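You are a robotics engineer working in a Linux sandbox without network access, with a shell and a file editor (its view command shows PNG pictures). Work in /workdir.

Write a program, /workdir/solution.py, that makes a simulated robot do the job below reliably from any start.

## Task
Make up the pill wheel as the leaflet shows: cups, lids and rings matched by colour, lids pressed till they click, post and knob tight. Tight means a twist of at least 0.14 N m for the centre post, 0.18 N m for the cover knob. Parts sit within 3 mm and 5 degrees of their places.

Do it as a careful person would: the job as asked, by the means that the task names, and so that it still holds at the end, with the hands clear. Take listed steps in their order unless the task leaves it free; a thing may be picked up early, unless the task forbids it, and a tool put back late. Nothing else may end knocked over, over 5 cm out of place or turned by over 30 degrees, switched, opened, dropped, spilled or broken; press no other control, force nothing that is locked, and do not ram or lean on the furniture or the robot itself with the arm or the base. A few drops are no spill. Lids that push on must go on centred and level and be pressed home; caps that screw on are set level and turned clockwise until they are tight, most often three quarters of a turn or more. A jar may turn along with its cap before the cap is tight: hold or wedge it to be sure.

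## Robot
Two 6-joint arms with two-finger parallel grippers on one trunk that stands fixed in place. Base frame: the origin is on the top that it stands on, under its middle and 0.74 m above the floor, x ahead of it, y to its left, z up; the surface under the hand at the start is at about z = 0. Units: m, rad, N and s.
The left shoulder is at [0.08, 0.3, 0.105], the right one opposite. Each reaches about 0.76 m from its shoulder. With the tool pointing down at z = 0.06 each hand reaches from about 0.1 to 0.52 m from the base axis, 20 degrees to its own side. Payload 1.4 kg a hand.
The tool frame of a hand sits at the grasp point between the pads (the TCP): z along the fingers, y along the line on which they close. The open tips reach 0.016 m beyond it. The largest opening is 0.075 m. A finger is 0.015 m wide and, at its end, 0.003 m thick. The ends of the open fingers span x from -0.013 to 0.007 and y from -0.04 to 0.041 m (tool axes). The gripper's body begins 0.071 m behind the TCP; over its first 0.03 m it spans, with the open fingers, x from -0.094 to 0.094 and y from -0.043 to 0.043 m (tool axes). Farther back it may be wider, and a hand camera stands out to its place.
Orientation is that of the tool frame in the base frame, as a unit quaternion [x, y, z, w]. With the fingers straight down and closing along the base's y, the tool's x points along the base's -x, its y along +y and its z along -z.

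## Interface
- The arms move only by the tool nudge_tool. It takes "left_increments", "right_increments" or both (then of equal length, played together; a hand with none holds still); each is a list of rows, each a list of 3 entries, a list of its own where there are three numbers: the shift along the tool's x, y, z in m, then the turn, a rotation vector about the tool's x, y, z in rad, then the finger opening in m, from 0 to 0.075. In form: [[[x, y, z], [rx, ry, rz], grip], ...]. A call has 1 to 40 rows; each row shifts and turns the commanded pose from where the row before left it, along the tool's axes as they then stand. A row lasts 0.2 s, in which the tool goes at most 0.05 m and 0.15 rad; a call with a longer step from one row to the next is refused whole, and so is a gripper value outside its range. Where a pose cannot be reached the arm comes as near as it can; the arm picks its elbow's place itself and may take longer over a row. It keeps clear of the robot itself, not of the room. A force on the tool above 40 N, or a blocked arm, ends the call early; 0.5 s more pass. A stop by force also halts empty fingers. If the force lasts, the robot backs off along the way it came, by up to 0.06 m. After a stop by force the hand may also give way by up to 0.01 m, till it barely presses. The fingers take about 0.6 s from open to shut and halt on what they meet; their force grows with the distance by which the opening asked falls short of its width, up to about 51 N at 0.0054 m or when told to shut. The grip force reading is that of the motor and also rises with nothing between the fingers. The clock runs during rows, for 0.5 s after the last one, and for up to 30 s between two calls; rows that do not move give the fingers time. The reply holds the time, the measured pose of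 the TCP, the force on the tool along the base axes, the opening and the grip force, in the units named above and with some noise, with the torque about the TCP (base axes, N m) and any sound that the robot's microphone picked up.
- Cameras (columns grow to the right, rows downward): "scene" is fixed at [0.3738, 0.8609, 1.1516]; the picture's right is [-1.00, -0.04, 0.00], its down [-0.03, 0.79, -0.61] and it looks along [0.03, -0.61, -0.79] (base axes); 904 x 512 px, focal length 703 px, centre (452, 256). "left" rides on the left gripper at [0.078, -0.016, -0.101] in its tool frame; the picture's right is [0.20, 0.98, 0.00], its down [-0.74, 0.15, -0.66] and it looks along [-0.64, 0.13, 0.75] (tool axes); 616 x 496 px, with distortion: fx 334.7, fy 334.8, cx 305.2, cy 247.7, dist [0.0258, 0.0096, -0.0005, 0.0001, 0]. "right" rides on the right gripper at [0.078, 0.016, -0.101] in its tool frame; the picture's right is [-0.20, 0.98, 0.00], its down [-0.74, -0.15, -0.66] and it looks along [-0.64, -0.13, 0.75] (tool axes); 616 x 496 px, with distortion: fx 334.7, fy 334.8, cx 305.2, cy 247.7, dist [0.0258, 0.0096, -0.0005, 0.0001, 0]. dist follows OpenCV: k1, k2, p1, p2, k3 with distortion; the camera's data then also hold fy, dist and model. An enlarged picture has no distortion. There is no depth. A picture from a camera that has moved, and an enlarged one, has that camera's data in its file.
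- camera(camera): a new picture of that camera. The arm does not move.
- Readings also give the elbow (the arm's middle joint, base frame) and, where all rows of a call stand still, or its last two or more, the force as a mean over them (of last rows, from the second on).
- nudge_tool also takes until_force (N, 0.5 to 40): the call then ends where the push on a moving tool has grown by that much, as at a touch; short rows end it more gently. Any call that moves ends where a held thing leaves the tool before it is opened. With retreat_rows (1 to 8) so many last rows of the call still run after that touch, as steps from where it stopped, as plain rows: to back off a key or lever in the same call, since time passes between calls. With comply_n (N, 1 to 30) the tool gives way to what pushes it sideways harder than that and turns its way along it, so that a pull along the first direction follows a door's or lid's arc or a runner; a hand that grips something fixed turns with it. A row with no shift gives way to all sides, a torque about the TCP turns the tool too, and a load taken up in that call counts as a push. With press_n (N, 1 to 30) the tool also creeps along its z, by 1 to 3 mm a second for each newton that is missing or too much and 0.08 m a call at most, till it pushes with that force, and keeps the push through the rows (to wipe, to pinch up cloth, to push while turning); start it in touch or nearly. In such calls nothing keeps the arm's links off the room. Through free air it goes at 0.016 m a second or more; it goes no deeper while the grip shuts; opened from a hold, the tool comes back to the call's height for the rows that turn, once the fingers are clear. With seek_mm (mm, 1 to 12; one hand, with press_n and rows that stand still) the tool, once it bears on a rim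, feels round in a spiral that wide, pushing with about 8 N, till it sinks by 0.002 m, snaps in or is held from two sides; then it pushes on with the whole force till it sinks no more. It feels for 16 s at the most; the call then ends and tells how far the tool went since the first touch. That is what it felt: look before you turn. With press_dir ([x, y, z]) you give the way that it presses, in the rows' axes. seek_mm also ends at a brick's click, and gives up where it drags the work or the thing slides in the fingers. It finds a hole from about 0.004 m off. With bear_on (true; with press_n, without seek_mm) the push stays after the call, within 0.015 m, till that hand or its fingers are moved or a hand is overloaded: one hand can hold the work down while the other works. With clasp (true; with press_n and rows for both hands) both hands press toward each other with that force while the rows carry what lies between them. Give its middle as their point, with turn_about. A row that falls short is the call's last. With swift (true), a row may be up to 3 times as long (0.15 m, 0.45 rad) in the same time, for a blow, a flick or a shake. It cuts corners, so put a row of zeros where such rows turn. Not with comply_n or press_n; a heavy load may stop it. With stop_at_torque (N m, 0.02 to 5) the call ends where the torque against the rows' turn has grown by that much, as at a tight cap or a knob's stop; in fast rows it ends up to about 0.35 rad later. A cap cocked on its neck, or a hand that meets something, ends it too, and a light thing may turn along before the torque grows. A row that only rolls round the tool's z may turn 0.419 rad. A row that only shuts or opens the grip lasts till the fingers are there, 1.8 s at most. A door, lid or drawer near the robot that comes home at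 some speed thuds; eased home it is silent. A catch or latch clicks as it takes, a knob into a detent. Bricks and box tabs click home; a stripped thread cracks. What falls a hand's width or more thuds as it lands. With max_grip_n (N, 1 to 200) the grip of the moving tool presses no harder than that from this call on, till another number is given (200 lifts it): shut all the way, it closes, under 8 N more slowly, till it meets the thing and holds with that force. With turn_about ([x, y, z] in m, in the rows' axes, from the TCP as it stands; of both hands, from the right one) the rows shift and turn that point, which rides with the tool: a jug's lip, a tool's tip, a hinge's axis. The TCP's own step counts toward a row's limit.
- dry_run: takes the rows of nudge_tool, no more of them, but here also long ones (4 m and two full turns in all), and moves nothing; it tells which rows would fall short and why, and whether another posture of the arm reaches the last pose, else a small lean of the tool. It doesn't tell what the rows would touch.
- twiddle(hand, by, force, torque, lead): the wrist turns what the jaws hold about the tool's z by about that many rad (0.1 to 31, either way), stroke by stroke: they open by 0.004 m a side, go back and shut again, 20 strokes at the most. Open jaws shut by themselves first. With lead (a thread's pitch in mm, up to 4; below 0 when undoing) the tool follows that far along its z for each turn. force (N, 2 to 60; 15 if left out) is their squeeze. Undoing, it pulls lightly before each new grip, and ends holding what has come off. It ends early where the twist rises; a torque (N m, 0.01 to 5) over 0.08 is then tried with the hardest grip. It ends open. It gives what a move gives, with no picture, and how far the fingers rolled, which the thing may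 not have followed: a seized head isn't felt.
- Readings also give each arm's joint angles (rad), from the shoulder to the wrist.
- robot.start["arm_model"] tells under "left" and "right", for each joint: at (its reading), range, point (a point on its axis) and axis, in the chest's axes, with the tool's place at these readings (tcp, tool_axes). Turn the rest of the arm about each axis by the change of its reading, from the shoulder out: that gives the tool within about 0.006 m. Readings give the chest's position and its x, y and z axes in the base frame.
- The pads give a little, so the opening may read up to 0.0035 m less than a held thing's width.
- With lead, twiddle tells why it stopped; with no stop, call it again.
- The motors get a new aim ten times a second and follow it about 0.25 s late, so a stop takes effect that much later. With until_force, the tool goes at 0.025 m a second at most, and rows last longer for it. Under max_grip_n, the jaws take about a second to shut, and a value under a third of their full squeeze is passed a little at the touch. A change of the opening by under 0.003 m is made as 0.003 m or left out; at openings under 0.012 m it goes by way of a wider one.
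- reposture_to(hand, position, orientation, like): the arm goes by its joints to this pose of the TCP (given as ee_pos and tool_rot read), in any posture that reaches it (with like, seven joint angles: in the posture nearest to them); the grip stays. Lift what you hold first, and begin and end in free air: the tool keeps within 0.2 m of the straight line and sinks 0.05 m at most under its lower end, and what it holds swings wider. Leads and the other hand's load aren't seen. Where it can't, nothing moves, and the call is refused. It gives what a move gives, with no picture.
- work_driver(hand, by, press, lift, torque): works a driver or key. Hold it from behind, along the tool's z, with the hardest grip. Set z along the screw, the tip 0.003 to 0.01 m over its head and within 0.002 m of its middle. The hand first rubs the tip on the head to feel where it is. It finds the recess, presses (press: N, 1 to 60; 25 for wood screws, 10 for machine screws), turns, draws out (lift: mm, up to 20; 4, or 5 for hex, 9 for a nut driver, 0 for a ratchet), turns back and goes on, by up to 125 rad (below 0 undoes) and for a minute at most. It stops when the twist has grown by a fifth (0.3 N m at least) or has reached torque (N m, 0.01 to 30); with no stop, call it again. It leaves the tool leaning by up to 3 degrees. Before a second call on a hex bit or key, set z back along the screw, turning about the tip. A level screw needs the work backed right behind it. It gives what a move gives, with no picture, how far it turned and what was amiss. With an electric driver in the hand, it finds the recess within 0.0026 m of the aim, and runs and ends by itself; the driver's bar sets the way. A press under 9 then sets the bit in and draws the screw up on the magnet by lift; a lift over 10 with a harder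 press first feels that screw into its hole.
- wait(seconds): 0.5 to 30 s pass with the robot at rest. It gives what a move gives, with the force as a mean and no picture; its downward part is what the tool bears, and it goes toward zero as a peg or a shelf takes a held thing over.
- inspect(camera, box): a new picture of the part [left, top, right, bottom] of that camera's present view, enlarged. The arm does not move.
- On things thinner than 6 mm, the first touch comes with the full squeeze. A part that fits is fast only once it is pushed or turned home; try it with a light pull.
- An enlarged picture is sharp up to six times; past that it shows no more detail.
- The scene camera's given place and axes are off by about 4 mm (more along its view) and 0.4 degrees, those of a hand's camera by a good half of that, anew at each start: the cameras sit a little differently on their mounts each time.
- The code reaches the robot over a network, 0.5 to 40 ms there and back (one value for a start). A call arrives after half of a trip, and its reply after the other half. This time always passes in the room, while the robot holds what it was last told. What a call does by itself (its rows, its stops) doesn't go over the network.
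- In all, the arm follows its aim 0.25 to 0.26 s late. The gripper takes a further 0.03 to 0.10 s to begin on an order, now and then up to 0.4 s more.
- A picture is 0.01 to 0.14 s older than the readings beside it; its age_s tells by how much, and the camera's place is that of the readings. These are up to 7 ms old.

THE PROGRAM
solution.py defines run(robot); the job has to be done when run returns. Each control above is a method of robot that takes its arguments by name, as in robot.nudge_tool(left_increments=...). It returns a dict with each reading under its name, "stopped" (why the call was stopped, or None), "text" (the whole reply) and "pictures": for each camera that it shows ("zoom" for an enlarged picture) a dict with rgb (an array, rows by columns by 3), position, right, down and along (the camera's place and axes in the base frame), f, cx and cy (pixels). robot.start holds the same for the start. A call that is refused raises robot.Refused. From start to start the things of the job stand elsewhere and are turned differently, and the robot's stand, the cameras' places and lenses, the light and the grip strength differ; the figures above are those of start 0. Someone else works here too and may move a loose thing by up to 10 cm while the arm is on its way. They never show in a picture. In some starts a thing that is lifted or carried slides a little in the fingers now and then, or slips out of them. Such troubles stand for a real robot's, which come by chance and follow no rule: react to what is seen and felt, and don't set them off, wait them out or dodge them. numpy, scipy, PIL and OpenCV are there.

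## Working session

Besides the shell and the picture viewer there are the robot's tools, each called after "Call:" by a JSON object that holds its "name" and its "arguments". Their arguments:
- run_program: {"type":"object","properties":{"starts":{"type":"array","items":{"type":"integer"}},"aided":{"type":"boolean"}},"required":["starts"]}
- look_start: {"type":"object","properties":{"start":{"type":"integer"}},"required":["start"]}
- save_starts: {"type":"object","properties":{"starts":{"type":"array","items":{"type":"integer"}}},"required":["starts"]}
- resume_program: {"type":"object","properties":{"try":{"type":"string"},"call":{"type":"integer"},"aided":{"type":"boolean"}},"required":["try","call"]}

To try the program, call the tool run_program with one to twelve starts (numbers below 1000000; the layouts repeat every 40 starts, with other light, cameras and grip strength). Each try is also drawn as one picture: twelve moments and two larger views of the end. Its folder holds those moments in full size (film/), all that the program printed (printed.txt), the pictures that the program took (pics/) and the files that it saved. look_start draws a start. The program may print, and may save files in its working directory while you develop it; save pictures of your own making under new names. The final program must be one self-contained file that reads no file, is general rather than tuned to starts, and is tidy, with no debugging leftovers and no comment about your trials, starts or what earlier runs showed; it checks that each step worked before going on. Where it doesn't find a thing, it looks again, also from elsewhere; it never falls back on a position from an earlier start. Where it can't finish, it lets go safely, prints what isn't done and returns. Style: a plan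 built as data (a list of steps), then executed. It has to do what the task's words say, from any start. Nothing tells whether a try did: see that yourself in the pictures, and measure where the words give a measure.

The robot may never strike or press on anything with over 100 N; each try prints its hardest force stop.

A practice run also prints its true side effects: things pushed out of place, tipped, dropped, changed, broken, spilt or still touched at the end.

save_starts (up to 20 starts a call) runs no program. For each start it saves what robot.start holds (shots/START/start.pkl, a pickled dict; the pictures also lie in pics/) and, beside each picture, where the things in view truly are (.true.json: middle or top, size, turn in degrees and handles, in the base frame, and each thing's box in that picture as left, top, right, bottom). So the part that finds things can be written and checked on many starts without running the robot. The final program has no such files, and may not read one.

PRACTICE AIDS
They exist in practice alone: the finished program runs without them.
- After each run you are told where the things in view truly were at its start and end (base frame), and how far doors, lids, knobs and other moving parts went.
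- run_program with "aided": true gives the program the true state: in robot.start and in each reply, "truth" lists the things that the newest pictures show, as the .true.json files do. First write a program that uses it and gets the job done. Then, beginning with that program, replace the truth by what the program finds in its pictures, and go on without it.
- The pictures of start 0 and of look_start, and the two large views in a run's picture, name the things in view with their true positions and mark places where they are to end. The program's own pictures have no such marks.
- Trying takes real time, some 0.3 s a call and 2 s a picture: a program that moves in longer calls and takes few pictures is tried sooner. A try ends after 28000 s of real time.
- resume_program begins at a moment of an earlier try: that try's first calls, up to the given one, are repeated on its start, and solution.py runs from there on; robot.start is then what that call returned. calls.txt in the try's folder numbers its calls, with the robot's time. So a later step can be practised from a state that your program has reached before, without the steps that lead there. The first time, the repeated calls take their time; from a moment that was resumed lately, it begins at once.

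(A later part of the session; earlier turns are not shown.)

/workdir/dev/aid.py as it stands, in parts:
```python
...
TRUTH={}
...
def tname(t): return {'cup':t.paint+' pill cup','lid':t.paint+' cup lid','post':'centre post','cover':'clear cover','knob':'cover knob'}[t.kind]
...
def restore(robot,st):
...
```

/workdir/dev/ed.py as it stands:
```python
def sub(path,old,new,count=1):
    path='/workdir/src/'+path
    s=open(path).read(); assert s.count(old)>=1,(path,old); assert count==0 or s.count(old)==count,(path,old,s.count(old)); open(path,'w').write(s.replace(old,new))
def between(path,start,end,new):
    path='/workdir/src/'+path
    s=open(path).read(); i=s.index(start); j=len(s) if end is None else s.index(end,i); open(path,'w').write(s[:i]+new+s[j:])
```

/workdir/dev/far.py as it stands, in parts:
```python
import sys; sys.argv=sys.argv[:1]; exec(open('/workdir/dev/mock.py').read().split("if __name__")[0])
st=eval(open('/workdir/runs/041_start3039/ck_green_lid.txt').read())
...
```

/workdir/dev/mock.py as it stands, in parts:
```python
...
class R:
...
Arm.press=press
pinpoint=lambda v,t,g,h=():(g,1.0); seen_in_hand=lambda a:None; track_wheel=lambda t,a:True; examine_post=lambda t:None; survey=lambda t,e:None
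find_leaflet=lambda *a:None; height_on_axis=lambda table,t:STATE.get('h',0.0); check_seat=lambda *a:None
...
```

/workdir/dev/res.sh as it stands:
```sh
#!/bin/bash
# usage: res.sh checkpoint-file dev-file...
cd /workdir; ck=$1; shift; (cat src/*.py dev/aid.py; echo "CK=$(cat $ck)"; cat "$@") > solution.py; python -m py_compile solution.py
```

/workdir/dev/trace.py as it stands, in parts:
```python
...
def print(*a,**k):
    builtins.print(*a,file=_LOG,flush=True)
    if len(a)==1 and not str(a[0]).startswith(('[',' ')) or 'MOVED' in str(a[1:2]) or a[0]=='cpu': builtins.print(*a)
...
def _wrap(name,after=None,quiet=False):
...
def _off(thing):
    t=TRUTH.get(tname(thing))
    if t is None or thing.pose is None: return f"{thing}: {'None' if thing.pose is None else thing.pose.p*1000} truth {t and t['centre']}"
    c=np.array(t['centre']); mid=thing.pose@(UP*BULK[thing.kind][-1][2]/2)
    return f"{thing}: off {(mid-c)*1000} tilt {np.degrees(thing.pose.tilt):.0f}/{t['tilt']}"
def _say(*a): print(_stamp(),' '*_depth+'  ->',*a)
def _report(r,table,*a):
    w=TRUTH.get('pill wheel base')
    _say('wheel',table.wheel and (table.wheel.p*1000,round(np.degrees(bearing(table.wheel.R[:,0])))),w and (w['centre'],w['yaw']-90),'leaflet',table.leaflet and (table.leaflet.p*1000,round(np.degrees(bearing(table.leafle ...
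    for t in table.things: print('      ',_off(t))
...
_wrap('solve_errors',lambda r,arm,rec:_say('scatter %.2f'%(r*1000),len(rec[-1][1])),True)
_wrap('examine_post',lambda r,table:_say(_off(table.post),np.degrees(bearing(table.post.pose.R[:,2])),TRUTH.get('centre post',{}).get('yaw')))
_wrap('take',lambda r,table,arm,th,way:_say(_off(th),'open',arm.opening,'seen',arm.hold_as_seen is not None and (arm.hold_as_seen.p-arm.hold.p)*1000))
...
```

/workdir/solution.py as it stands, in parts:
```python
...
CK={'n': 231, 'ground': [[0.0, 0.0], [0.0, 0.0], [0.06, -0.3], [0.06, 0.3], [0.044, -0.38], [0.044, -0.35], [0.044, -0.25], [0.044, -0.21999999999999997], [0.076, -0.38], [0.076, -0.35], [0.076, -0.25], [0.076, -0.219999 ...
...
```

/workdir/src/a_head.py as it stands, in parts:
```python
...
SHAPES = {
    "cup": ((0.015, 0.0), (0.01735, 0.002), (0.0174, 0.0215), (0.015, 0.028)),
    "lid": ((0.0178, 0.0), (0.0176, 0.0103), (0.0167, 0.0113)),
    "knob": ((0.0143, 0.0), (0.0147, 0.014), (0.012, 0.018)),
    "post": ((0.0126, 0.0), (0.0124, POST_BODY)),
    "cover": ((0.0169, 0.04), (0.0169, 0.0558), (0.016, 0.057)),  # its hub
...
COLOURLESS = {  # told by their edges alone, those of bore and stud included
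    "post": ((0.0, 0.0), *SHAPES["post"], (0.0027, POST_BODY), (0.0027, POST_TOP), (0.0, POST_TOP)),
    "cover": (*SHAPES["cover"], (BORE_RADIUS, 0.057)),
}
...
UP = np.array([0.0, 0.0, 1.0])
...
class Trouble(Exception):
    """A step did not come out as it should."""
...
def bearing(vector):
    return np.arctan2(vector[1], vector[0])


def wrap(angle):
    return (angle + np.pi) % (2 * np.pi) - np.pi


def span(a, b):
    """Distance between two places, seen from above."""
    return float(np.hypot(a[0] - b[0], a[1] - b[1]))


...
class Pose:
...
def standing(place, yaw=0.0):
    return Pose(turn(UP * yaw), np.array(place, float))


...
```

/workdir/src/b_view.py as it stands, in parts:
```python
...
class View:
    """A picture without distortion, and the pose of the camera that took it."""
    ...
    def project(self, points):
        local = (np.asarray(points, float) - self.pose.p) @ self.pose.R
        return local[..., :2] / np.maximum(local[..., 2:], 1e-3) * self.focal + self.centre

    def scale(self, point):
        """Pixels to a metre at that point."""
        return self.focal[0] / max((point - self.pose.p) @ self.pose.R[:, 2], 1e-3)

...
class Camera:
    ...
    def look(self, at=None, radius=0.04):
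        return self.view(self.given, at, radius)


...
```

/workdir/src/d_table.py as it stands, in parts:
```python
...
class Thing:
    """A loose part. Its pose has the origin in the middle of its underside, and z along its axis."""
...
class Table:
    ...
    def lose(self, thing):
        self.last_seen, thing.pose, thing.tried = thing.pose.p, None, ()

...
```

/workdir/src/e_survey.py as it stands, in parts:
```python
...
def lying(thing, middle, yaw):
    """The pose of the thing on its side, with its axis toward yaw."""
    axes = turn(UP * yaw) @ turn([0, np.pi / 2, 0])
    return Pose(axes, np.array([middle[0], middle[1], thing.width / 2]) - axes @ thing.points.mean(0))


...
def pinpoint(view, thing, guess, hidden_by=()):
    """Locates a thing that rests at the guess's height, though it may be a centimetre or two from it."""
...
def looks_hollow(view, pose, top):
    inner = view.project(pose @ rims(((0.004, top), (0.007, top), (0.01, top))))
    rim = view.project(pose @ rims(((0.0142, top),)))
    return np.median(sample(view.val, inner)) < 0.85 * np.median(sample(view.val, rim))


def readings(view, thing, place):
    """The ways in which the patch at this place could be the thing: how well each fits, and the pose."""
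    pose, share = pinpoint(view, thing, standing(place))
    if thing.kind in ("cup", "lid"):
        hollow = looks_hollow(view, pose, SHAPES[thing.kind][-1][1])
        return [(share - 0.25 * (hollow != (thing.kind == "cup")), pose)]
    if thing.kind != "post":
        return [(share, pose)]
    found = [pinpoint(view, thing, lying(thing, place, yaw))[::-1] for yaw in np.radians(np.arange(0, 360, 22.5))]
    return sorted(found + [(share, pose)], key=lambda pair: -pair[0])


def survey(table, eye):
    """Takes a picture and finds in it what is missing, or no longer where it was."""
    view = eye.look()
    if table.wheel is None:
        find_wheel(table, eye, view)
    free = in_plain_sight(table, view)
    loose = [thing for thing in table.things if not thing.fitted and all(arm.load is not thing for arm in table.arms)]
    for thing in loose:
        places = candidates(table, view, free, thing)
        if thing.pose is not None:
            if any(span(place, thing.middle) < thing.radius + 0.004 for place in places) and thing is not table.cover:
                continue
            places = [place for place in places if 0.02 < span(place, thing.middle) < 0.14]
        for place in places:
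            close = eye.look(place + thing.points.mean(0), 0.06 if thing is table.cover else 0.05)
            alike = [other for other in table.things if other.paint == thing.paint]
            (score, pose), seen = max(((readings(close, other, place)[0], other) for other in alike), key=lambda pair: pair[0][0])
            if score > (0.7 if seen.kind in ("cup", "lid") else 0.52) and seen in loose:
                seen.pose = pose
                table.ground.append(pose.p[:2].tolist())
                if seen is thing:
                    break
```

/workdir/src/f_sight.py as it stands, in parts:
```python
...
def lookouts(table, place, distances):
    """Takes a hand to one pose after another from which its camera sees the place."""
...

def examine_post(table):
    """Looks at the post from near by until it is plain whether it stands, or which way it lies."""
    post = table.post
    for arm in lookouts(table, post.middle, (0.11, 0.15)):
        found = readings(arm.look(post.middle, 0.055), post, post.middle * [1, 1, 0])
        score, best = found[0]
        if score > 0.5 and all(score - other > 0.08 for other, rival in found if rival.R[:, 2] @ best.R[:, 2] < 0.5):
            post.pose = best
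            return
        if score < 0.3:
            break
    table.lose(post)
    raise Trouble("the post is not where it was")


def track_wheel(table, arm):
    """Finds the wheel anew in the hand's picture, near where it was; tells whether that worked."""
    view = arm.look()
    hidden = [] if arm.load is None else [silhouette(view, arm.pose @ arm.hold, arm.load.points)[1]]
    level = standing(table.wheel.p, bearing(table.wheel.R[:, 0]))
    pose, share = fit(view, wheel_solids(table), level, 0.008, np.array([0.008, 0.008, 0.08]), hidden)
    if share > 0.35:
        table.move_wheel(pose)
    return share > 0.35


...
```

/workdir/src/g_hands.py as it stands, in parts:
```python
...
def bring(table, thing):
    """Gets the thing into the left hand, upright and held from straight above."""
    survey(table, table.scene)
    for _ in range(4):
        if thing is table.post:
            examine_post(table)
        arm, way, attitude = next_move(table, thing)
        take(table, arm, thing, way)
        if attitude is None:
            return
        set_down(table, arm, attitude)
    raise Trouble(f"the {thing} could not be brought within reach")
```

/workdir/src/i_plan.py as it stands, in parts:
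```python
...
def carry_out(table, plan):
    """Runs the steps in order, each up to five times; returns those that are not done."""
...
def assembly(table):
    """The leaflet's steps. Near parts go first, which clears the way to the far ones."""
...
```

Call:
{"name": "resume_program", "arguments": {"try": "041_start3007", "call": 231, "aided": true}}

```text
start 3007: the program ran to its end; ended at 621 s after 245 calls; force stops 0; side effects: none; picture: runs/045_start3007/film.png
truly, at the start (base frame, m): pill wheel base middle [0.41, 0.154, 0.013], turned -140.0 degrees; red pill cup middle [0.621, 0.115, 0.014], turned -140.0 degrees; orange pill cup middle [0.59, 0.211, 0.014], turned -31.0 degrees; yellow pill cup middle [0.699, 0.331, 0.014], turned 1.0 degrees; green pill cup middle [0.648, 0.371, 0.014], turned -101.0 degrees; blue pill cup middle [0.348, 0.39, 0.014], turned 97.0 degrees; purple pill cup middle [0.499, 0.282, 0.014], turned -74.0 degrees; pink pill cup middle [0.572, 0.405, 0.014], turned 101.0 degrees; clear cover middle [0.759, 0.179, 0.029], turned 31.0 degrees; red cup lid middle [0.17, -0.055, 0.006], turned -166.0 degrees; orange cup lid middle [0.261, -0.079, 0.006], turned -105.0 degrees; yellow cup lid middle [0.323, 0.021, 0.006], turned -173.0 degrees; green cup lid middle [0.27, -0.17, 0.006], turned -162.0 degrees; blue cup lid middle [0.162, -0.152, 0.006], turned 12.0 degrees; purple cup lid middle [0.243, 0.06, 0.006], turned -127.0 degrees; pink cup lid middle [0.348, -0.104, 0.006], turned 99.0 degrees
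truly, at the end (base frame, m): pill wheel base middle [0.41, 0.154, 0.013], turned -140.0 degrees; red pill cup middle [0.336, 0.323, 0.018], turned 0.0 degrees; orange pill cup middle [0.1, 0.118, 0.018], turned -120.0 degrees; yellow pill cup middle [0.158, 0.062, 0.018], turned -90.0 degrees; green pill cup middle [0.487, 0.403, 0.018], turned 29.0 degrees; purple pill cup middle [0.441, 0.338, 0.017], turned 31.0 degrees; pink pill cup middle [0.229, 0.189, 0.018], turned -61.0 degrees; clear cover middle [0.759, 0.179, 0.029], turned 31.0 degrees; red cup lid middle [0.17, -0.055, 0.006], turned -166.0 degrees; orange cup lid middle [0.261, -0.079, 0.006], turned -105.0 degrees; yellow cup lid middle [0.323, 0.021, 0.006], turned -173.0 degrees; green cup lid middle [0.27, -0.17, 0.006], turned -162.0 degrees; blue cup lid middle [0.162, -0.152, 0.006], turned 12.0 degrees; centre post middle [0.41, 0.154, 0.053], turned 164.0 degrees; cover knob middle [0.409, -0.132, 0.009], turned 173.0 degrees
blue cup believed [0.24 0.36 0.02] -0.5871459539341789 is {'name': 'blue pill cup', 'centre': [0.239, 0.363, 0.017], 'size': [0.035, 0.035, 0.028], 'yaw': 89.0, 'tilt': 90, 'foot_top_z': [-0.007, 0.042]}
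purple cup believed [0.46 0.34 0.02] 120.60714475920551 is {'name': 'purple pill cup', 'centre': [0.441, 0.338, 0.017], 'size': [0.035, 0.035, 0.028], 'yaw': 31.0, 'tilt': 90, 'foot_top_z': [-0.003, 0.038]}
pink cup believed [0.24 0.2  0.02] -150.36259220697445 is {'name': 'pink pill cup', 'centre': [0.229, 0.189, 0.018], 'size': [0.035, 0.035, 0.028], 'yaw': -61.0, 'tilt': 90, 'foot_top_z': [-0.002, 0.037]}
orange cup believed [0.1  0.12 0.02] -29.961702298238 is {'name': 'orange pill cup', 'centre': [0.1, 0.118, 0.018], 'size': [0.035, 0.035, 0.028], 'yaw': -120.0, 'tilt': 90, 'foot_top_z': [-0.002, 0.038]}
red cup believed [0.34 0.32 0.02] 90.37098828058697 is {'name': 'red pill cup', 'centre': [0.336, 0.323, 0.018], 'size': [0.035, 0.035, 0.028], 'yaw': 0.0, 'tilt': 90, 'foot_top_z': [-0.007, 0.042]}
green cup believed [0.5  0.4  0.02] 120.25153840286957 is {'name': 'green pill cup', 'centre': [0.487, 0.403, 0.018], 'size': [0.035, 0.035, 0.028], 'yaw': 29.0, 'tilt': 90, 'foot_top_z': [-0.003, 0.039]}
yellow cup believed [0.16 0.06 0.02] 0.1782082318970965 is {'name': 'yellow pill cup', 'centre': [0.158, 0.062, 0.018], 'size': [0.035, 0.035, 0.028], 'yaw': -90.0, 'tilt': 90, 'foot_top_z': [-0.002, 0.037]}
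```

```bash
cd /workdir && cp runs/045_start3007/drops.pkl dev/drops.pkl && cat > dev/p10.py <<'EOF'
import glob,pickle,time,sys
from PIL import Image
exec(''.join(open(f).read() for f in sorted(glob.glob('/workdir/src/*.py'))))
np.set_printoptions(precision=1,suppress=True,linewidth=170)
D=pickle.load(open('/workdir/dev/drops.pkl','rb'))
def load():
    for kind,paint,t,bel,views in D:
        th=Thing(kind,paint); yaw=bearing(np.array(bel[0])[:,2]); vs=[]
        for (pic,g),p in views:
            v=View(pic,g); v.pose=Pose(np.array(p[0]),np.array(p[1])); vs.append(v)
        yield th,np.array(t['centre']),yaw,vs
if __name__=='__main__':
    rows=[]
    for th,c,yaw,vs in load():
        ims=[]
        for v in vs:
            u=v.project(c); h=int(0.035*v.scale(c)); im=cv2.getRectSubPix((v.rgb*255).astype(np.uint8),(2*h,2*h),tuple(u)); ims.append(cv2.resize(im,(190,190)))
        ims+=[ims[0]*0]*(4-len(ims)); rows.append(np.vstack(ims))
    Image.fromarray(np.hstack(rows)).save('/workdir/view/a.png')
EOF
python dev/p10.py
```

```text
(no output)
```

View /workdir/view/a.png

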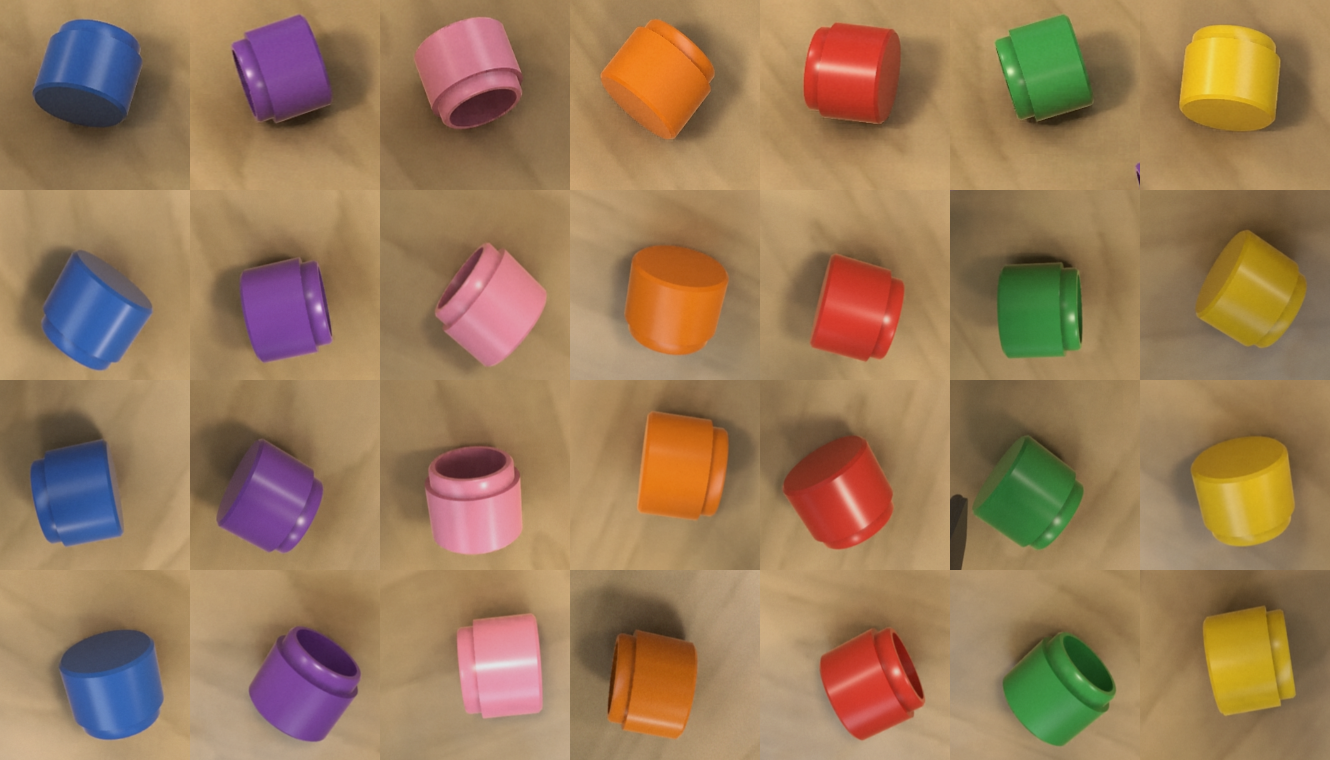

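```bash
cd /workdir && cat > dev/p11.py <<'EOF'
exec(open('/workdir/dev/p10.py').read().split("if __name__")[0])
def one(arg):
    mode,k=arg; out=[]
    if mode=='edges': COLOURLESS['cup']=((0.0,0.0),(0.0163,0.0),(0.0174,0.0013),(0.0174,0.0215),(0.015,0.022),(0.015,0.028),(0.0135,0.028))
    else: COLOURLESS.pop('cup',None)
    th,c,yaw,vs=list(load())[k]
    for v in vs:
        t0=time.time(); place=c*[1,1,0]+[0.003,-0.002,0]
        f=[pinpoint(v,th,lying(th,place,y))[::-1] for y in np.radians(np.arange(0,360,22.5))]; st=pinpoint(v,th,standing(place))[1]
        f.sort(key=lambda p:-p[0]); s,b=f[0]; riv=max(o for o,r in f if r.R[:,2]@b.R[:,2]<0.5)
        out.append('%4.0f° %.1fmm %.2f/%.2f/st%.2f'%(np.degrees(wrap(bearing(b.R[:,2])-yaw)),span(b@(UP*0.014),c)*1000,s,riv,st))
    return f'{mode} {th.paint:7s}'+' | '.join(out)+' %.1fs'%(time.time()-t0)
from multiprocessing import Pool
with Pool(2) as p:
    for l in p.imap(one,[(m,k) for m in('colour','edges') for k in range(7)]): print(l)
EOF
OMP_NUM_THREADS=1 python dev/p11.py
```

```text
colour blue     -0° 8.8mm 0.98/0.86/st0.48 |   -1° 9.5mm 0.93/0.76/st0.31 |   -2° 11.6mm 0.76/0.71/st0.42 |   -0° 9.8mm 1.00/0.75/st0.52 0.2s
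colour purple    1° 10.6mm 0.91/0.78/st0.23 |    0° 9.4mm 0.94/0.80/st0.30 |   -0° 10.8mm 0.95/0.77/st0.28 |    0° 10.4mm 0.98/0.78/st0.30 0.3s
colour pink     -1° 9.2mm 0.97/0.80/st0.42 |   -1° 8.9mm 0.95/0.81/st0.28 |   -1° 9.6mm 0.94/0.73/st0.48 |   -1° 9.5mm 0.92/0.81/st0.20 0.2s
colour orange   -1° 6.7mm 0.94/0.80/st0.19 |   -1° 6.5mm 1.00/0.75/st0.45 |   -0° 6.5mm 0.94/0.83/st0.31 |   -1° 9.9mm 0.89/0.77/st0.25 0.2s
colour red      -2° 10.0mm 0.95/0.83/st0.22 |   -1° 10.2mm 0.92/0.81/st0.25 |   -1° 9.0mm 0.98/0.75/st0.31 |   -1° 9.8mm 0.95/0.80/st0.31 0.2s
colour green    -4° 12.2mm 0.91/0.80/st0.25 |   -1° 11.6mm 0.92/0.78/st0.33 |   -2° 10.9mm 0.95/0.81/st0.31 |   -1° 11.3mm 0.97/0.78/st0.33 0.3s
colour yellow   -1° 6.5mm 1.00/0.80/st0.39 |   -1° 6.4mm 0.95/0.80/st0.30 |   -0° 6.9mm 1.00/0.75/st0.45 |   -1° 6.2mm 0.91/0.81/st0.17 0.3s
edges blue     -0° 9.4mm 0.70/0.54/st0.43 |   -0° 9.5mm 0.65/0.48/st0.45 |   -0° 9.4mm 0.69/0.58/st0.45 |   -0° 10.1mm 0.73/0.48/st0.52 6.2s
edges purple    1° 10.1mm 0.71/0.49/st0.41 |   -0° 9.2mm 0.76/0.51/st0.42 |   -0° 10.6mm 0.68/0.48/st0.39 |   -0° 10.5mm 0.74/0.58/st0.34 6.1s
edges pink     -1° 8.4mm 0.72/0.59/st0.34 |   -0° 8.6mm 0.65/0.52/st0.32 |   -1° 8.5mm 0.76/0.57/st0.35 |   -1° 9.2mm 0.78/0.54/st0.39 5.6s
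edges orange   -0° 7.2mm 0.76/0.50/st0.40 |   -1° 6.9mm 0.69/0.46/st0.53 |   -0° 6.9mm 0.79/0.56/st0.41 |   -1° 10.2mm 0.69/0.48/st0.43 5.8s
edges red      -0° 9.8mm 0.67/0.58/st0.41 |   -1° 9.7mm 0.73/0.51/st0.36 |   -1° 9.2mm 0.65/0.48/st0.38 |   -0° 9.8mm 0.68/0.54/st0.41 6.2s
edges green    -2° 11.5mm 0.74/0.51/st0.39 |   -1° 12.6mm 0.69/0.50/st0.39 |   -2° 10.5mm 0.64/0.48/st0.39 |   -2° 12.0mm 0.71/0.56/st0.37 6.1s
edges yellow   -1° 6.7mm 0.68/0.48/st0.49 |   -1° 6.9mm 0.65/0.54/st0.40 |   -0° 7.4mm 0.71/0.50/st0.50 |   -1° 6.5mm 0.78/0.51/st0.43 5.4s
```

```bash
cd /workdir && python - <<'EOF'
import sys; sys.path.insert(0,'dev')
from ed import *
between('e_survey.py','def readings(','def survey(','''def readings(view, thing, place):
    """The ways in which the patch at this place could be the thing, best first: how well each fits, and the pose."""
    pose, share = pinpoint(view, thing, standing(place))
    if thing.kind in ("cup", "lid") and looks_hollow(view, pose, SHAPES[thing.kind][-1][1]) != (thing.kind == "cup"):
        share -= 0.25
    found = [(share, pose)]
    if thing.kind == "post" or thing.kind == "cup" and share < 0.8:
        found += [pinpoint(view, thing, lying(thing, place, yaw))[::-1] for yaw in np.radians(np.arange(0, 360, 22.5))]
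    return sorted(found, key=lambda pair: -pair[0])


''')
between('f_sight.py','def examine_post(','def track_wheel(','''def examine(table, thing):
    """Looks at the thing from near by until it is plain whether it stands, or which way it lies."""
    for arm in lookouts(table, thing.middle, (0.11, 0.15)):
        found = readings(arm.look(thing.middle, 0.055), thing, thing.middle * [1, 1, 0])
        score, best = found[0]
        if score > 0.5 and all(score - other > 0.08 for other, rival in found if rival.R[:, 2] @ best.R[:, 2] < 0.5):
            thing.pose = best
            return
        if score < 0.3:
            break
    table.lose(thing)
    raise Trouble(f"the {thing} is not where it was")


''')
sub('g_hands.py','''        if thing is table.post:
            examine_post(table)
''','''        if thing is table.post or not thing.upright:
            examine(table, thing)
''')
s=open('dev/trace.py').read()
s=s.replace("""_wrap('examine_post',lambda r,table:_say(_off(table.post),np.degrees(bearing(table.post.pose.R[:,2])),TRUTH.get('centre post',{}).get('yaw')))""","""_wrap('examine',lambda r,table,th:_say(_off(th),np.degrees(bearing(th.pose.R[:,2])),TRUTH.get(tname(th),{}).get('yaw')))""")
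open('dev/trace.py','w').write(s)
s=open('dev/mock.py').read().replace("examine_post=lambda t:None","examine=lambda t,h:None"); open('dev/mock.py','w').write(s)
EOF
cat dev/ed.py; grep -n "def survey\|def track_wheel" src/*.py
cat > dev/x_cont.py <<'EOF'
def _run(robot):
    table=restore(robot,CK)
    for c in table.cups.values(): table.lose(c)
    print(carry_out(table,[(find_all,None,'find')]))
    _report(None,table)
    print([a[2] for a in carry_out(table,assembly(table)[2:9])])
EOF
dev/res.sh runs/045_start3007/ck_laid.txt dev/trace.py dev/x_cont.py; grep -o "'n': [0-9]*" runs/045_start3007/ck_laid.txt; tail -2 runs/045_start3007/calls.txt
```

```text
def sub(path,old,new,count=1):
    path='/workdir/src/'+path
    s=open(path).read(); assert s.count(old)>=1,(path,old); assert count==0 or s.count(old)==count,(path,old,s.count(old)); open(path,'w').write(s.replace(old,new))
def between(path,start,end,new):
    path='/workdir/src/'+path
    s=open(path).read(); i=s.index(start); j=len(s) if end is None else s.index(end,i); open(path,'w').write(s[:i]+new+s[j:])
src/e_survey.py:161:def survey(table, eye):
src/f_sight.py:169:def track_wheel(table, arm):
'n': 476
475 621.4 s nudge_tool
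476 621.4 s inspect
```

Call:
{"name": "resume_program", "arguments": {"try": "045_start3007", "call": 476, "aided": true}}

```text
start 3007: the program ran to its end; ended at 1385 s after 675 calls; force stops 0; side effects: none; picture: runs/046_start3007/film.png
truly, at the start (base frame, m): pill wheel base middle [0.41, 0.154, 0.013], turned -140.0 degrees; red pill cup middle [0.621, 0.115, 0.014], turned -140.0 degrees; orange pill cup middle [0.59, 0.211, 0.014], turned -31.0 degrees; yellow pill cup middle [0.699, 0.331, 0.014], turned 1.0 degrees; green pill cup middle [0.648, 0.371, 0.014], turned -101.0 degrees; blue pill cup middle [0.348, 0.39, 0.014], turned 97.0 degrees; purple pill cup middle [0.499, 0.282, 0.014], turned -74.0 degrees; pink pill cup middle [0.572, 0.405, 0.014], turned 101.0 degrees; clear cover middle [0.759, 0.179, 0.029], turned 31.0 degrees; red cup lid middle [0.17, -0.055, 0.006], turned -166.0 degrees; orange cup lid middle [0.261, -0.079, 0.006], turned -105.0 degrees; yellow cup lid middle [0.323, 0.021, 0.006], turned -173.0 degrees; green cup lid middle [0.27, -0.17, 0.006], turned -162.0 degrees; blue cup lid middle [0.162, -0.152, 0.006], turned 12.0 degrees; purple cup lid middle [0.243, 0.06, 0.006], turned -127.0 degrees; pink cup lid middle [0.348, -0.104, 0.006], turned 99.0 degrees
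truly, at the end (base frame, m): pill wheel base middle [0.41, 0.153, 0.013], turned -140.0 degrees; red pill cup middle [0.373, 0.197, 0.028], turned -106.0 degrees; orange pill cup middle [0.422, 0.21, 0.028], turned 78.0 degrees; yellow pill cup middle [0.462, 0.179, 0.028], turned -1.0 degrees; green pill cup middle [0.463, 0.129, 0.028], turned -113.0 degrees; blue pill cup middle [0.423, 0.097, 0.028], turned 73.0 degrees; purple pill cup middle [0.375, 0.106, 0.028], turned -132.0 degrees; pink pill cup middle [0.352, 0.153, 0.028], turned 78.0 degrees; clear cover middle [0.759, 0.179, 0.029], turned 31.0 degrees; red cup lid middle [0.17, -0.055, 0.006], turned -166.0 degrees; orange cup lid middle [0.261, -0.079, 0.006], turned -105.0 degrees; yellow cup lid middle [0.323, 0.021, 0.006], turned -173.0 degrees; green cup lid middle [0.27, -0.17, 0.006], turned -162.0 degrees; blue cup lid middle [0.162, -0.152, 0.006], turned 12.0 degrees; purple cup lid middle [0.243, 0.06, 0.006], turned -127.0 degrees; pink cup lid middle [0.348, -0.104, 0.006], turned 99.0 degrees
put the orange cup in its ring: the right arm has no free way
put the pink cup in its ring: the pink cup does not go into its place
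put the purple cup in its ring: the purple cup has slid in the fingers
cpu 86 calls 1151 time 1385.0
```

```bash
cd /workdir && cut -c1-200 runs/046_start3007/trace.txt | head -150
```

```text
[ 480  622.5s] find_all None
[ 480  622.5s]  search [0.24 0.2  0.02]
[ 495  641.4s]   -> missing []
[]
[ 495  641.4s]   -> wheel (array([417.14, 155.37,   1.44]), 129) ([0.41, 0.154, 0.013], -230.0) leaflet (array([ 497.4, -162.5,    0. ]), 136)
       post: off [ 7.07  1.38 -3.56] tilt 0/0
       red cup: off [ 9.66  3.23 -0.63] tilt 90/90
       orange cup: off [ 6.04  2.94 -0.51] tilt 90/90
       yellow cup: off [ 6.23  2.16 -0.46] tilt 90/90
       green cup: off [12.13  3.69 -0.75] tilt 90/90
       blue cup: off [8.01 4.32 0.36] tilt 90/90
       purple cup: off [10.3   3.67  0.25] tilt 90/90
       pink cup: off [ 8.62  3.41 -0.63] tilt 90/90
       red lid: off [ 5.87  1.97 -0.31] tilt 0/0
       orange lid: off [ 6.19  2.29 -0.28] tilt 0/0
       yellow lid: off [ 7.16  1.44 -0.15] tilt 0/0
       green lid: off [ 5.58  1.88 -0.36] tilt 0/0
       blue lid: off [ 4.66  2.18 -0.37] tilt 0/0
       purple lid: off [ 7.07  2.19 -0.32] tilt 0/0
       pink lid: off [ 6.11  1.62 -0.27] tilt 0/0
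       cover: off [12.96  0.53 -0.66] tilt 0/0
       knob: off [ 6.59  1.02 -0.02] tilt 0/0
[ 495  641.4s] place orange cup
[ 496  641.4s]  examine orange cup
[ 500  647.3s]    -> orange cup: off [6.43 1.33 0.63] tilt 90/90 -30.69505159924711 -120.0
[ 503  654.4s]  take right orange cup (2.6059 0.7800 0.0000)
[ 507  668.1s]     -> pin orange cup shift [1.54 1.02 1.11] share 0.97 hollow 0.41
[ 513  673.9s]     -> lower gap 10 res 0.56 [[-1,1,1],[1,-1,0],[0,0,0],[0,0,0],[0,0,0],[0,1,0]]
[ 516  677.8s]    -> orange cup: off [  6.86   4.16 -12.26] tilt 90/90 open 0.0336 seen False
[ 516  677.8s]  set_down right P[0. 0. 0.]t0
put the orange cup in its ring: the right arm has no free way
[ 525  700.1s] recover
[ 526  708.9s] place orange cup
[ 533  726.1s]    -> barred left [  78.12 -140.92   29.  ] -28 0
[ 536  726.1s]    -> barred left [  76.31 -140.83   29.  ] -158 0
[ 539  726.1s]    -> barred left [  78.23 -140.59   29.  ] -8 0
[ 542  726.1s]    -> barred left [  76.24 -140.49   29.  ] -178 0
[ 545  726.1s]    -> barred left [  78.22 -140.24   29.  ] 12 0
[ 548  726.1s]    -> barred left [  76.29 -140.15   29.  ] 162 0
[ 551  726.1s]    -> barred left [  76.5  -141.13   29.  ] -138 0
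[ 552  726.1s]  take right orange cup (7.2227 0.0000 0.0000)
[ 555  750.7s]     -> pin orange cup shift [-1.65  0.26  0.59] share 1.00 hollow 0.36
[ 562  757.5s]     -> lower gap 10 res 0.57 [[1,0,1],[0,-1,0],[0,0,0],[-1,1,-1],[2,-1,1],[-2,1,-1],[0,0,0]]
[ 565  761.2s]    -> orange cup: off [  5.59   2.8  -17.41] tilt 0/0 open 0.034 seen [-0.    1.11 -0.05]
[ 565  761.2s]  set_down right P[0. 0. 0.]t0
[ 575  776.7s]  take left orange cup (-1.4749 0.0000 0.0000)
[ 579  788.4s]     -> pin orange cup shift [-0.5  -1.04  2.23] share 0.97 hollow 0.50
[ 584  793.8s]     -> lower gap 10 res 0.20 [[0,0,-2],[-1,-1,-4],[0,0,2],[0,-1,-1],[0,1,0]]
[ 587  797.8s]    -> orange cup: off [  5.85   3.43 -17.77] tilt 0/0 open 0.0344 seen [ 0.43 -0.23 -1.3 ]
[ 587  797.8s]  set_on orange cup
[ 601  812.8s]     -> touch orange cup [0.6 0. ] at [-0.28  0.16 -0.46]
[ 606  816.4s]    -> height 0.5 truth [[0.014, 0.042], 0]
[ 606  816.4s] place blue cup
[ 608  816.4s]  examine blue cup
[ 612  821.4s]    -> blue cup: off [8.09 5.34 1.24] tilt 90/90 -1.0847736704685589 89.0
[ 613  821.4s]  take left blue cup (-0.0189 0.0000 0.0000)
[ 616  823.7s]     -> pin blue cup shift [-0.38 -0.22  1.26] share 0.98 hollow 1.00
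[ 622  829.5s]     -> lower gap 10 res 0.60 [[0,0,0],[-1,0,0],[0,1,0],[0,1,1],[0,0,-2],[0,0,0]]
[ 625  833.6s]    -> blue cup: off [  7.71   4.13 -15.5 ] tilt 90/90 open 0.034 seen [ 0.33 -0.12 -0.32]
[ 625  833.6s]  set_down left P[-12.88   0.    17.4 ]t90
[ 632  844.0s]  examine blue cup
[ 636  845.9s]    -> blue cup: off [8.17 4.9  0.4 ] tilt 90/90 39.7109251747342 130.0
[ 637  845.9s]  take left blue cup (0.6931 -0.6000 0.0000)
[ 640  848.2s]     -> pin blue cup shift [0.15 0.21 1.1 ] share 0.91 hollow 1.15
[ 648  855.9s]     -> lower gap 10 res 0.19 [[1,-1,-1],[0,0,3],[-1,1,-1],[-1,0,0],[0,0,1],[0,-1,-1],[1,0,-1],[1,0,-1]]
[ 651  859.9s]    -> blue cup: off [  5.23   3.23 -15.5 ] tilt 90/90 open 0.034 seen [ 0.47 -0.16 -0.72]
[ 651  859.9s]  set_down left P[0. 0. 0.]t0
[ 660  874.1s]  take left blue cup (0.3161 0.0000 0.0000)
[ 663  878.8s]     -> pin blue cup shift [-0.71  2.29  1.27] share 1.00 hollow 0.32
[ 668  883.8s]     -> lower gap 10 res 0.58 [[-1,1,0],[1,0,0],[1,0,0],[-1,0,0],[-1,0,0]]
[ 671  887.6s]    -> blue cup: off [  8.43   3.86 -16.73] tilt 0/0 open 0.0344 seen [ 0.25 -0.15 -0.66]
[ 671  887.6s]  set_on blue cup
[ 688  904.7s]     -> touch blue cup [0.6 0. ] at [ 1.4  -0.25  0.26]
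[ 692  907.1s]    -> height -1.4 truth [[0.014, 0.042], 0]
[ 692  907.1s] place pink cup
[ 694  907.1s]  examine pink cup
[ 698  912.1s]    -> pink cup: off [8.81 2.8  0.25] tilt 90/90 -151.7204916334688 -61.0
[ 701  917.5s]  take right pink cup (0.4936 0.7800 0.0000)
[ 704  927.5s]     -> pin pink cup shift [ 0.87 -0.94  0.62] share 0.97 hollow 0.55
[ 710  933.4s]     -> lower gap 10 res 0.47 [[0,0,1],[-1,1,-2],[1,-1,2],[0,-1,0],[1,1,0],[-1,1,-1]]
[ 713  937.4s]    -> pink cup: off [ 11.6    6.99 -11.13] tilt 90/90 open 0.0336 seen [-0.03  0.2   1.28]
[ 713  937.4s]  set_down right P[0. 0. 0.]t0
[ 716  937.4s]     -> barred right [254.75 160.27  27.5 ] -179 46
[ 728  970.2s]  take left pink cup (-0.6821 0.0000 0.0000)
[ 731  975.9s]     -> pin pink cup shift [-3.31  1.3   0.72] share 1.00 hollow 0.48
[ 737  981.6s]     -> lower gap 7 res 0.56 [[2,-1,1],[1,0,0],[0,1,0],[0,0,1],[-1,0,0],[0,0,0]]
[ 740  985.0s]    -> pink cup: off [  6.62   2.31 -15.28] tilt 0/0 open 0.034 seen [ 0.08 -0.08 -0.28]
[ 740  985.0s]  set_on pink cup
[ 752  993.7s]     -> touch pink cup [0.6 0. ] at [ 0.27  0.13 10.03]
[ 767 1006.6s]     -> touch pink cup [1.8 0. ] at [2.03 0.15 8.8 ]
[ 778 1015.8s]     -> touch pink cup [-0.6  0. ] at [-0.18 -0.17 10.69]
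[ 790 1025.8s]     -> touch pink cup [0.6 1.2] at [-0.55  2.03  8.28]
[ 804 1037.8s]     -> touch pink cup [ 0.6 -1.2] at [ 1.07 -1.61 10.32]
[ 818 1049.7s]     -> touch pink cup [0.6 0. ] at [-0.3  -0.15 10.69]
[ 829 1058.8s]     -> touch pink cup [3. 0.] at [ 2.02 -0.    8.45]
[ 840 1068.0s]     -> touch pink cup [-1.8  0. ] at [-1.67 -0.17 12.17]
put the pink cup in its ring: the pink cup does not go into its place
[ 843 1070.0s] recover
[ 845 1072.4s]  set_down left P[0. 0. 0.]t0
[ 853 1082.6s] place pink cup
[ 855 1082.6s]  take left pink cup (-0.6573 0.0000 0.0000)
[ 858 1085.0s]     -> pin pink cup shift [-0.08 -0.35  0.82] share 1.00 hollow 0.48
[ 865 1091.9s]     -> lower gap 10 res 0.59 [[2,0,-1],[0,0,-1],[0,-1,1],[-1,0,-1],[2,1,0],[-1,0,-2],[-1,0,-1]]
[ 868 1095.7s]    -> pink cup: off [  7.04   2.88 -17.18] tilt 0/0 open 0.034 seen [ 0.11 -0.08 -0.25]
[ 868 1095.7s]  set_on pink cup
[ 884 1108.4s]     -> touch pink cup [0.6 0. ] at [0.71 0.73 0.15]
[ 888 1111.0s]    -> height -0.2 truth [[0.014, 0.042], 0]
[ 888 1111.0s] place yellow cup
[ 890 1111.0s]  examine yellow cup
[ 894 1115.6s]    -> yellow cup: off [6.27 0.5  0.79] tilt 90/90 -0.7412567815214518 -90.0
[ 895 1115.6s]  take left yellow cup (-0.0129 -0.6000 0.0000)
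[ 898 1118.9s]     -> pin yellow cup shift [0.68 0.6  1.41] share 0.89 hollow 1.03
[ 904 1124.6s]     -> lower gap 10 res 0.28 [[0,-1,1],[-1,0,1],[-1,0,0],[1,0,0],[1,0,-2],[0,0,1]]
[ 907 1128.6s]    -> yellow cup: off [  5.95   2.19 -13.8 ] tilt 90/90 open 0.0336 seen [ 0.4   0.16 -0.62]
[ 907 1128.6s]  set_down left P[0. 0. 0.]t0
[ 916 1142.1s]  take left yellow cup (-1.1862 0.0000 0.0000)
[ 919 1145.6s]     -> pin yellow cup shift [ 0.6  -0.45  1.46] share 1.00 hollow 0.44
[ 924 1150.5s]     -> lower gap 10 res 0.56 [[0,0,2],[0,1,0],[1,0,0],[0,0,0],[-1,0,-1]]
[ 927 1154.2s]    -> yellow cup: off [  6.93   1.61 -15.54] tilt 0/0 open 0.0336 seen [-0.04 -0.32 -0.58]
[ 927 1154.2s]  set_on yellow cup
[ 942 1168.8s]     -> touch yellow cup [0.6 0. ] at [ 0.45 -0.09  0.41]
[ 946 1171.5s]    -> height 0.3 truth [[0.014, 0.042], 0]
[ 946 1171.5s] place red cup
[ 947 1171.5s]  examine red cup
[ 951 1175.7s]    -> red cup: off [ 9.73  4.93 -0.13] tilt 90/90 89.94867327158795 0.0
[ 952 1175.7s]  take left red cup (1.5699 -0.6000 0.0000)
[ 955 1180.9s]     -> pin red cup shift [-0.65 -1.02  1.56] share 0.94 hollow 1.04
[ 961 1186.7s]     -> lower gap 10 res 0.43 [[1,-1,0],[1,-1,-1],[0,1,1],[0,0,0],[0,1,0],[0,0,-1]]
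[ 964 1190.7s]    -> red cup: off [  9.04   1.91 -15.57] tilt 90/92 open 0.0332 seen [ 0.62 -0.09 -0.94]
[ 964 1190.7s]  set_down left P[0. 0. 0.]t0
[ 973 1203.5s]  take left red cup (0.0659 0.0000 0.0000)
[ 976 1206.8s]     -> pin red cup shift [-0.14  0.12  1.  ] share 1.00 hollow 0.47
[ 981 1211.6s]     -> lower gap 10 res 0.57 [[-1,0,2],[0,0,-1],[0,0,0],[-1,0,1],[1,0,0]]
[ 984 1215.6s]    -> red cup: off [  5.87   3.74 -15.  ] tilt 0/0 open 0.0344 seen [ 0.11 -0.15 -0.59]
[ 984 1215.6s]  set_on red cup
[ 999 1227.5s]     -> touch red cup [0.6 0. ] at [ 0.84 -0.59  0.78]
[1003 1230.2s]    -> height 0.2 truth [[0.014, 0.042], 0]
[1003 1230.2s] place purple cup
[1005 1230.2s]  examine purple cup
[1009 1234.1s]    -> purple cup: off [8.37 4.91 1.33] tilt 90/90 121.03391296649981 31.0
[1010 1234.1s]  take left purple cup (2.1124 -0.6000 0.0000)
[1013 1238.5s]     -> pin purple cup shift [1.33 0.01 1.29] share 0.94 hollow 0.96
[1023 1248.0s]     -> lower gap 7 res 0.41 [[2,2,2],[0,0,-1],[-2,0,1],[0,0,0],[0,0,0],[0,1,0],[0,1,1],[1,-1,-3],[1,0,-1],[1,-1,0]]
[1026 1251.6s]    -> purple cup: off [ 12.7    3.92 -16.38] tilt 90/90 open 0.0332 seen [ 0.24 -0.17 -0.36]
[1026 1251.6s]  set_down left P[0. 0. 0.]t0
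[1035 1266.5s]  take left purple cup (0.0507 0.0000 0.0000)
[1038 1269.6s]     -> pin purple cup shift [-0.57 -0.73  0.99] share 1.00 hollow 0.41
[1044 1275.6s]     -> lower gap 10 res 0.37 [[0,0,4],[0,0,-1],[-1,0,-2],[-1,0,-2],[1,0,2],[1,0,-1]]
[1047 1279.6s]    -> purple cup: off [  8.     2.71 -13.01] tilt 0/0 open 0.0336 seen [ 0.38 -0.08 -0.67]
[1047 1279.6s]  set_on purple cup
```

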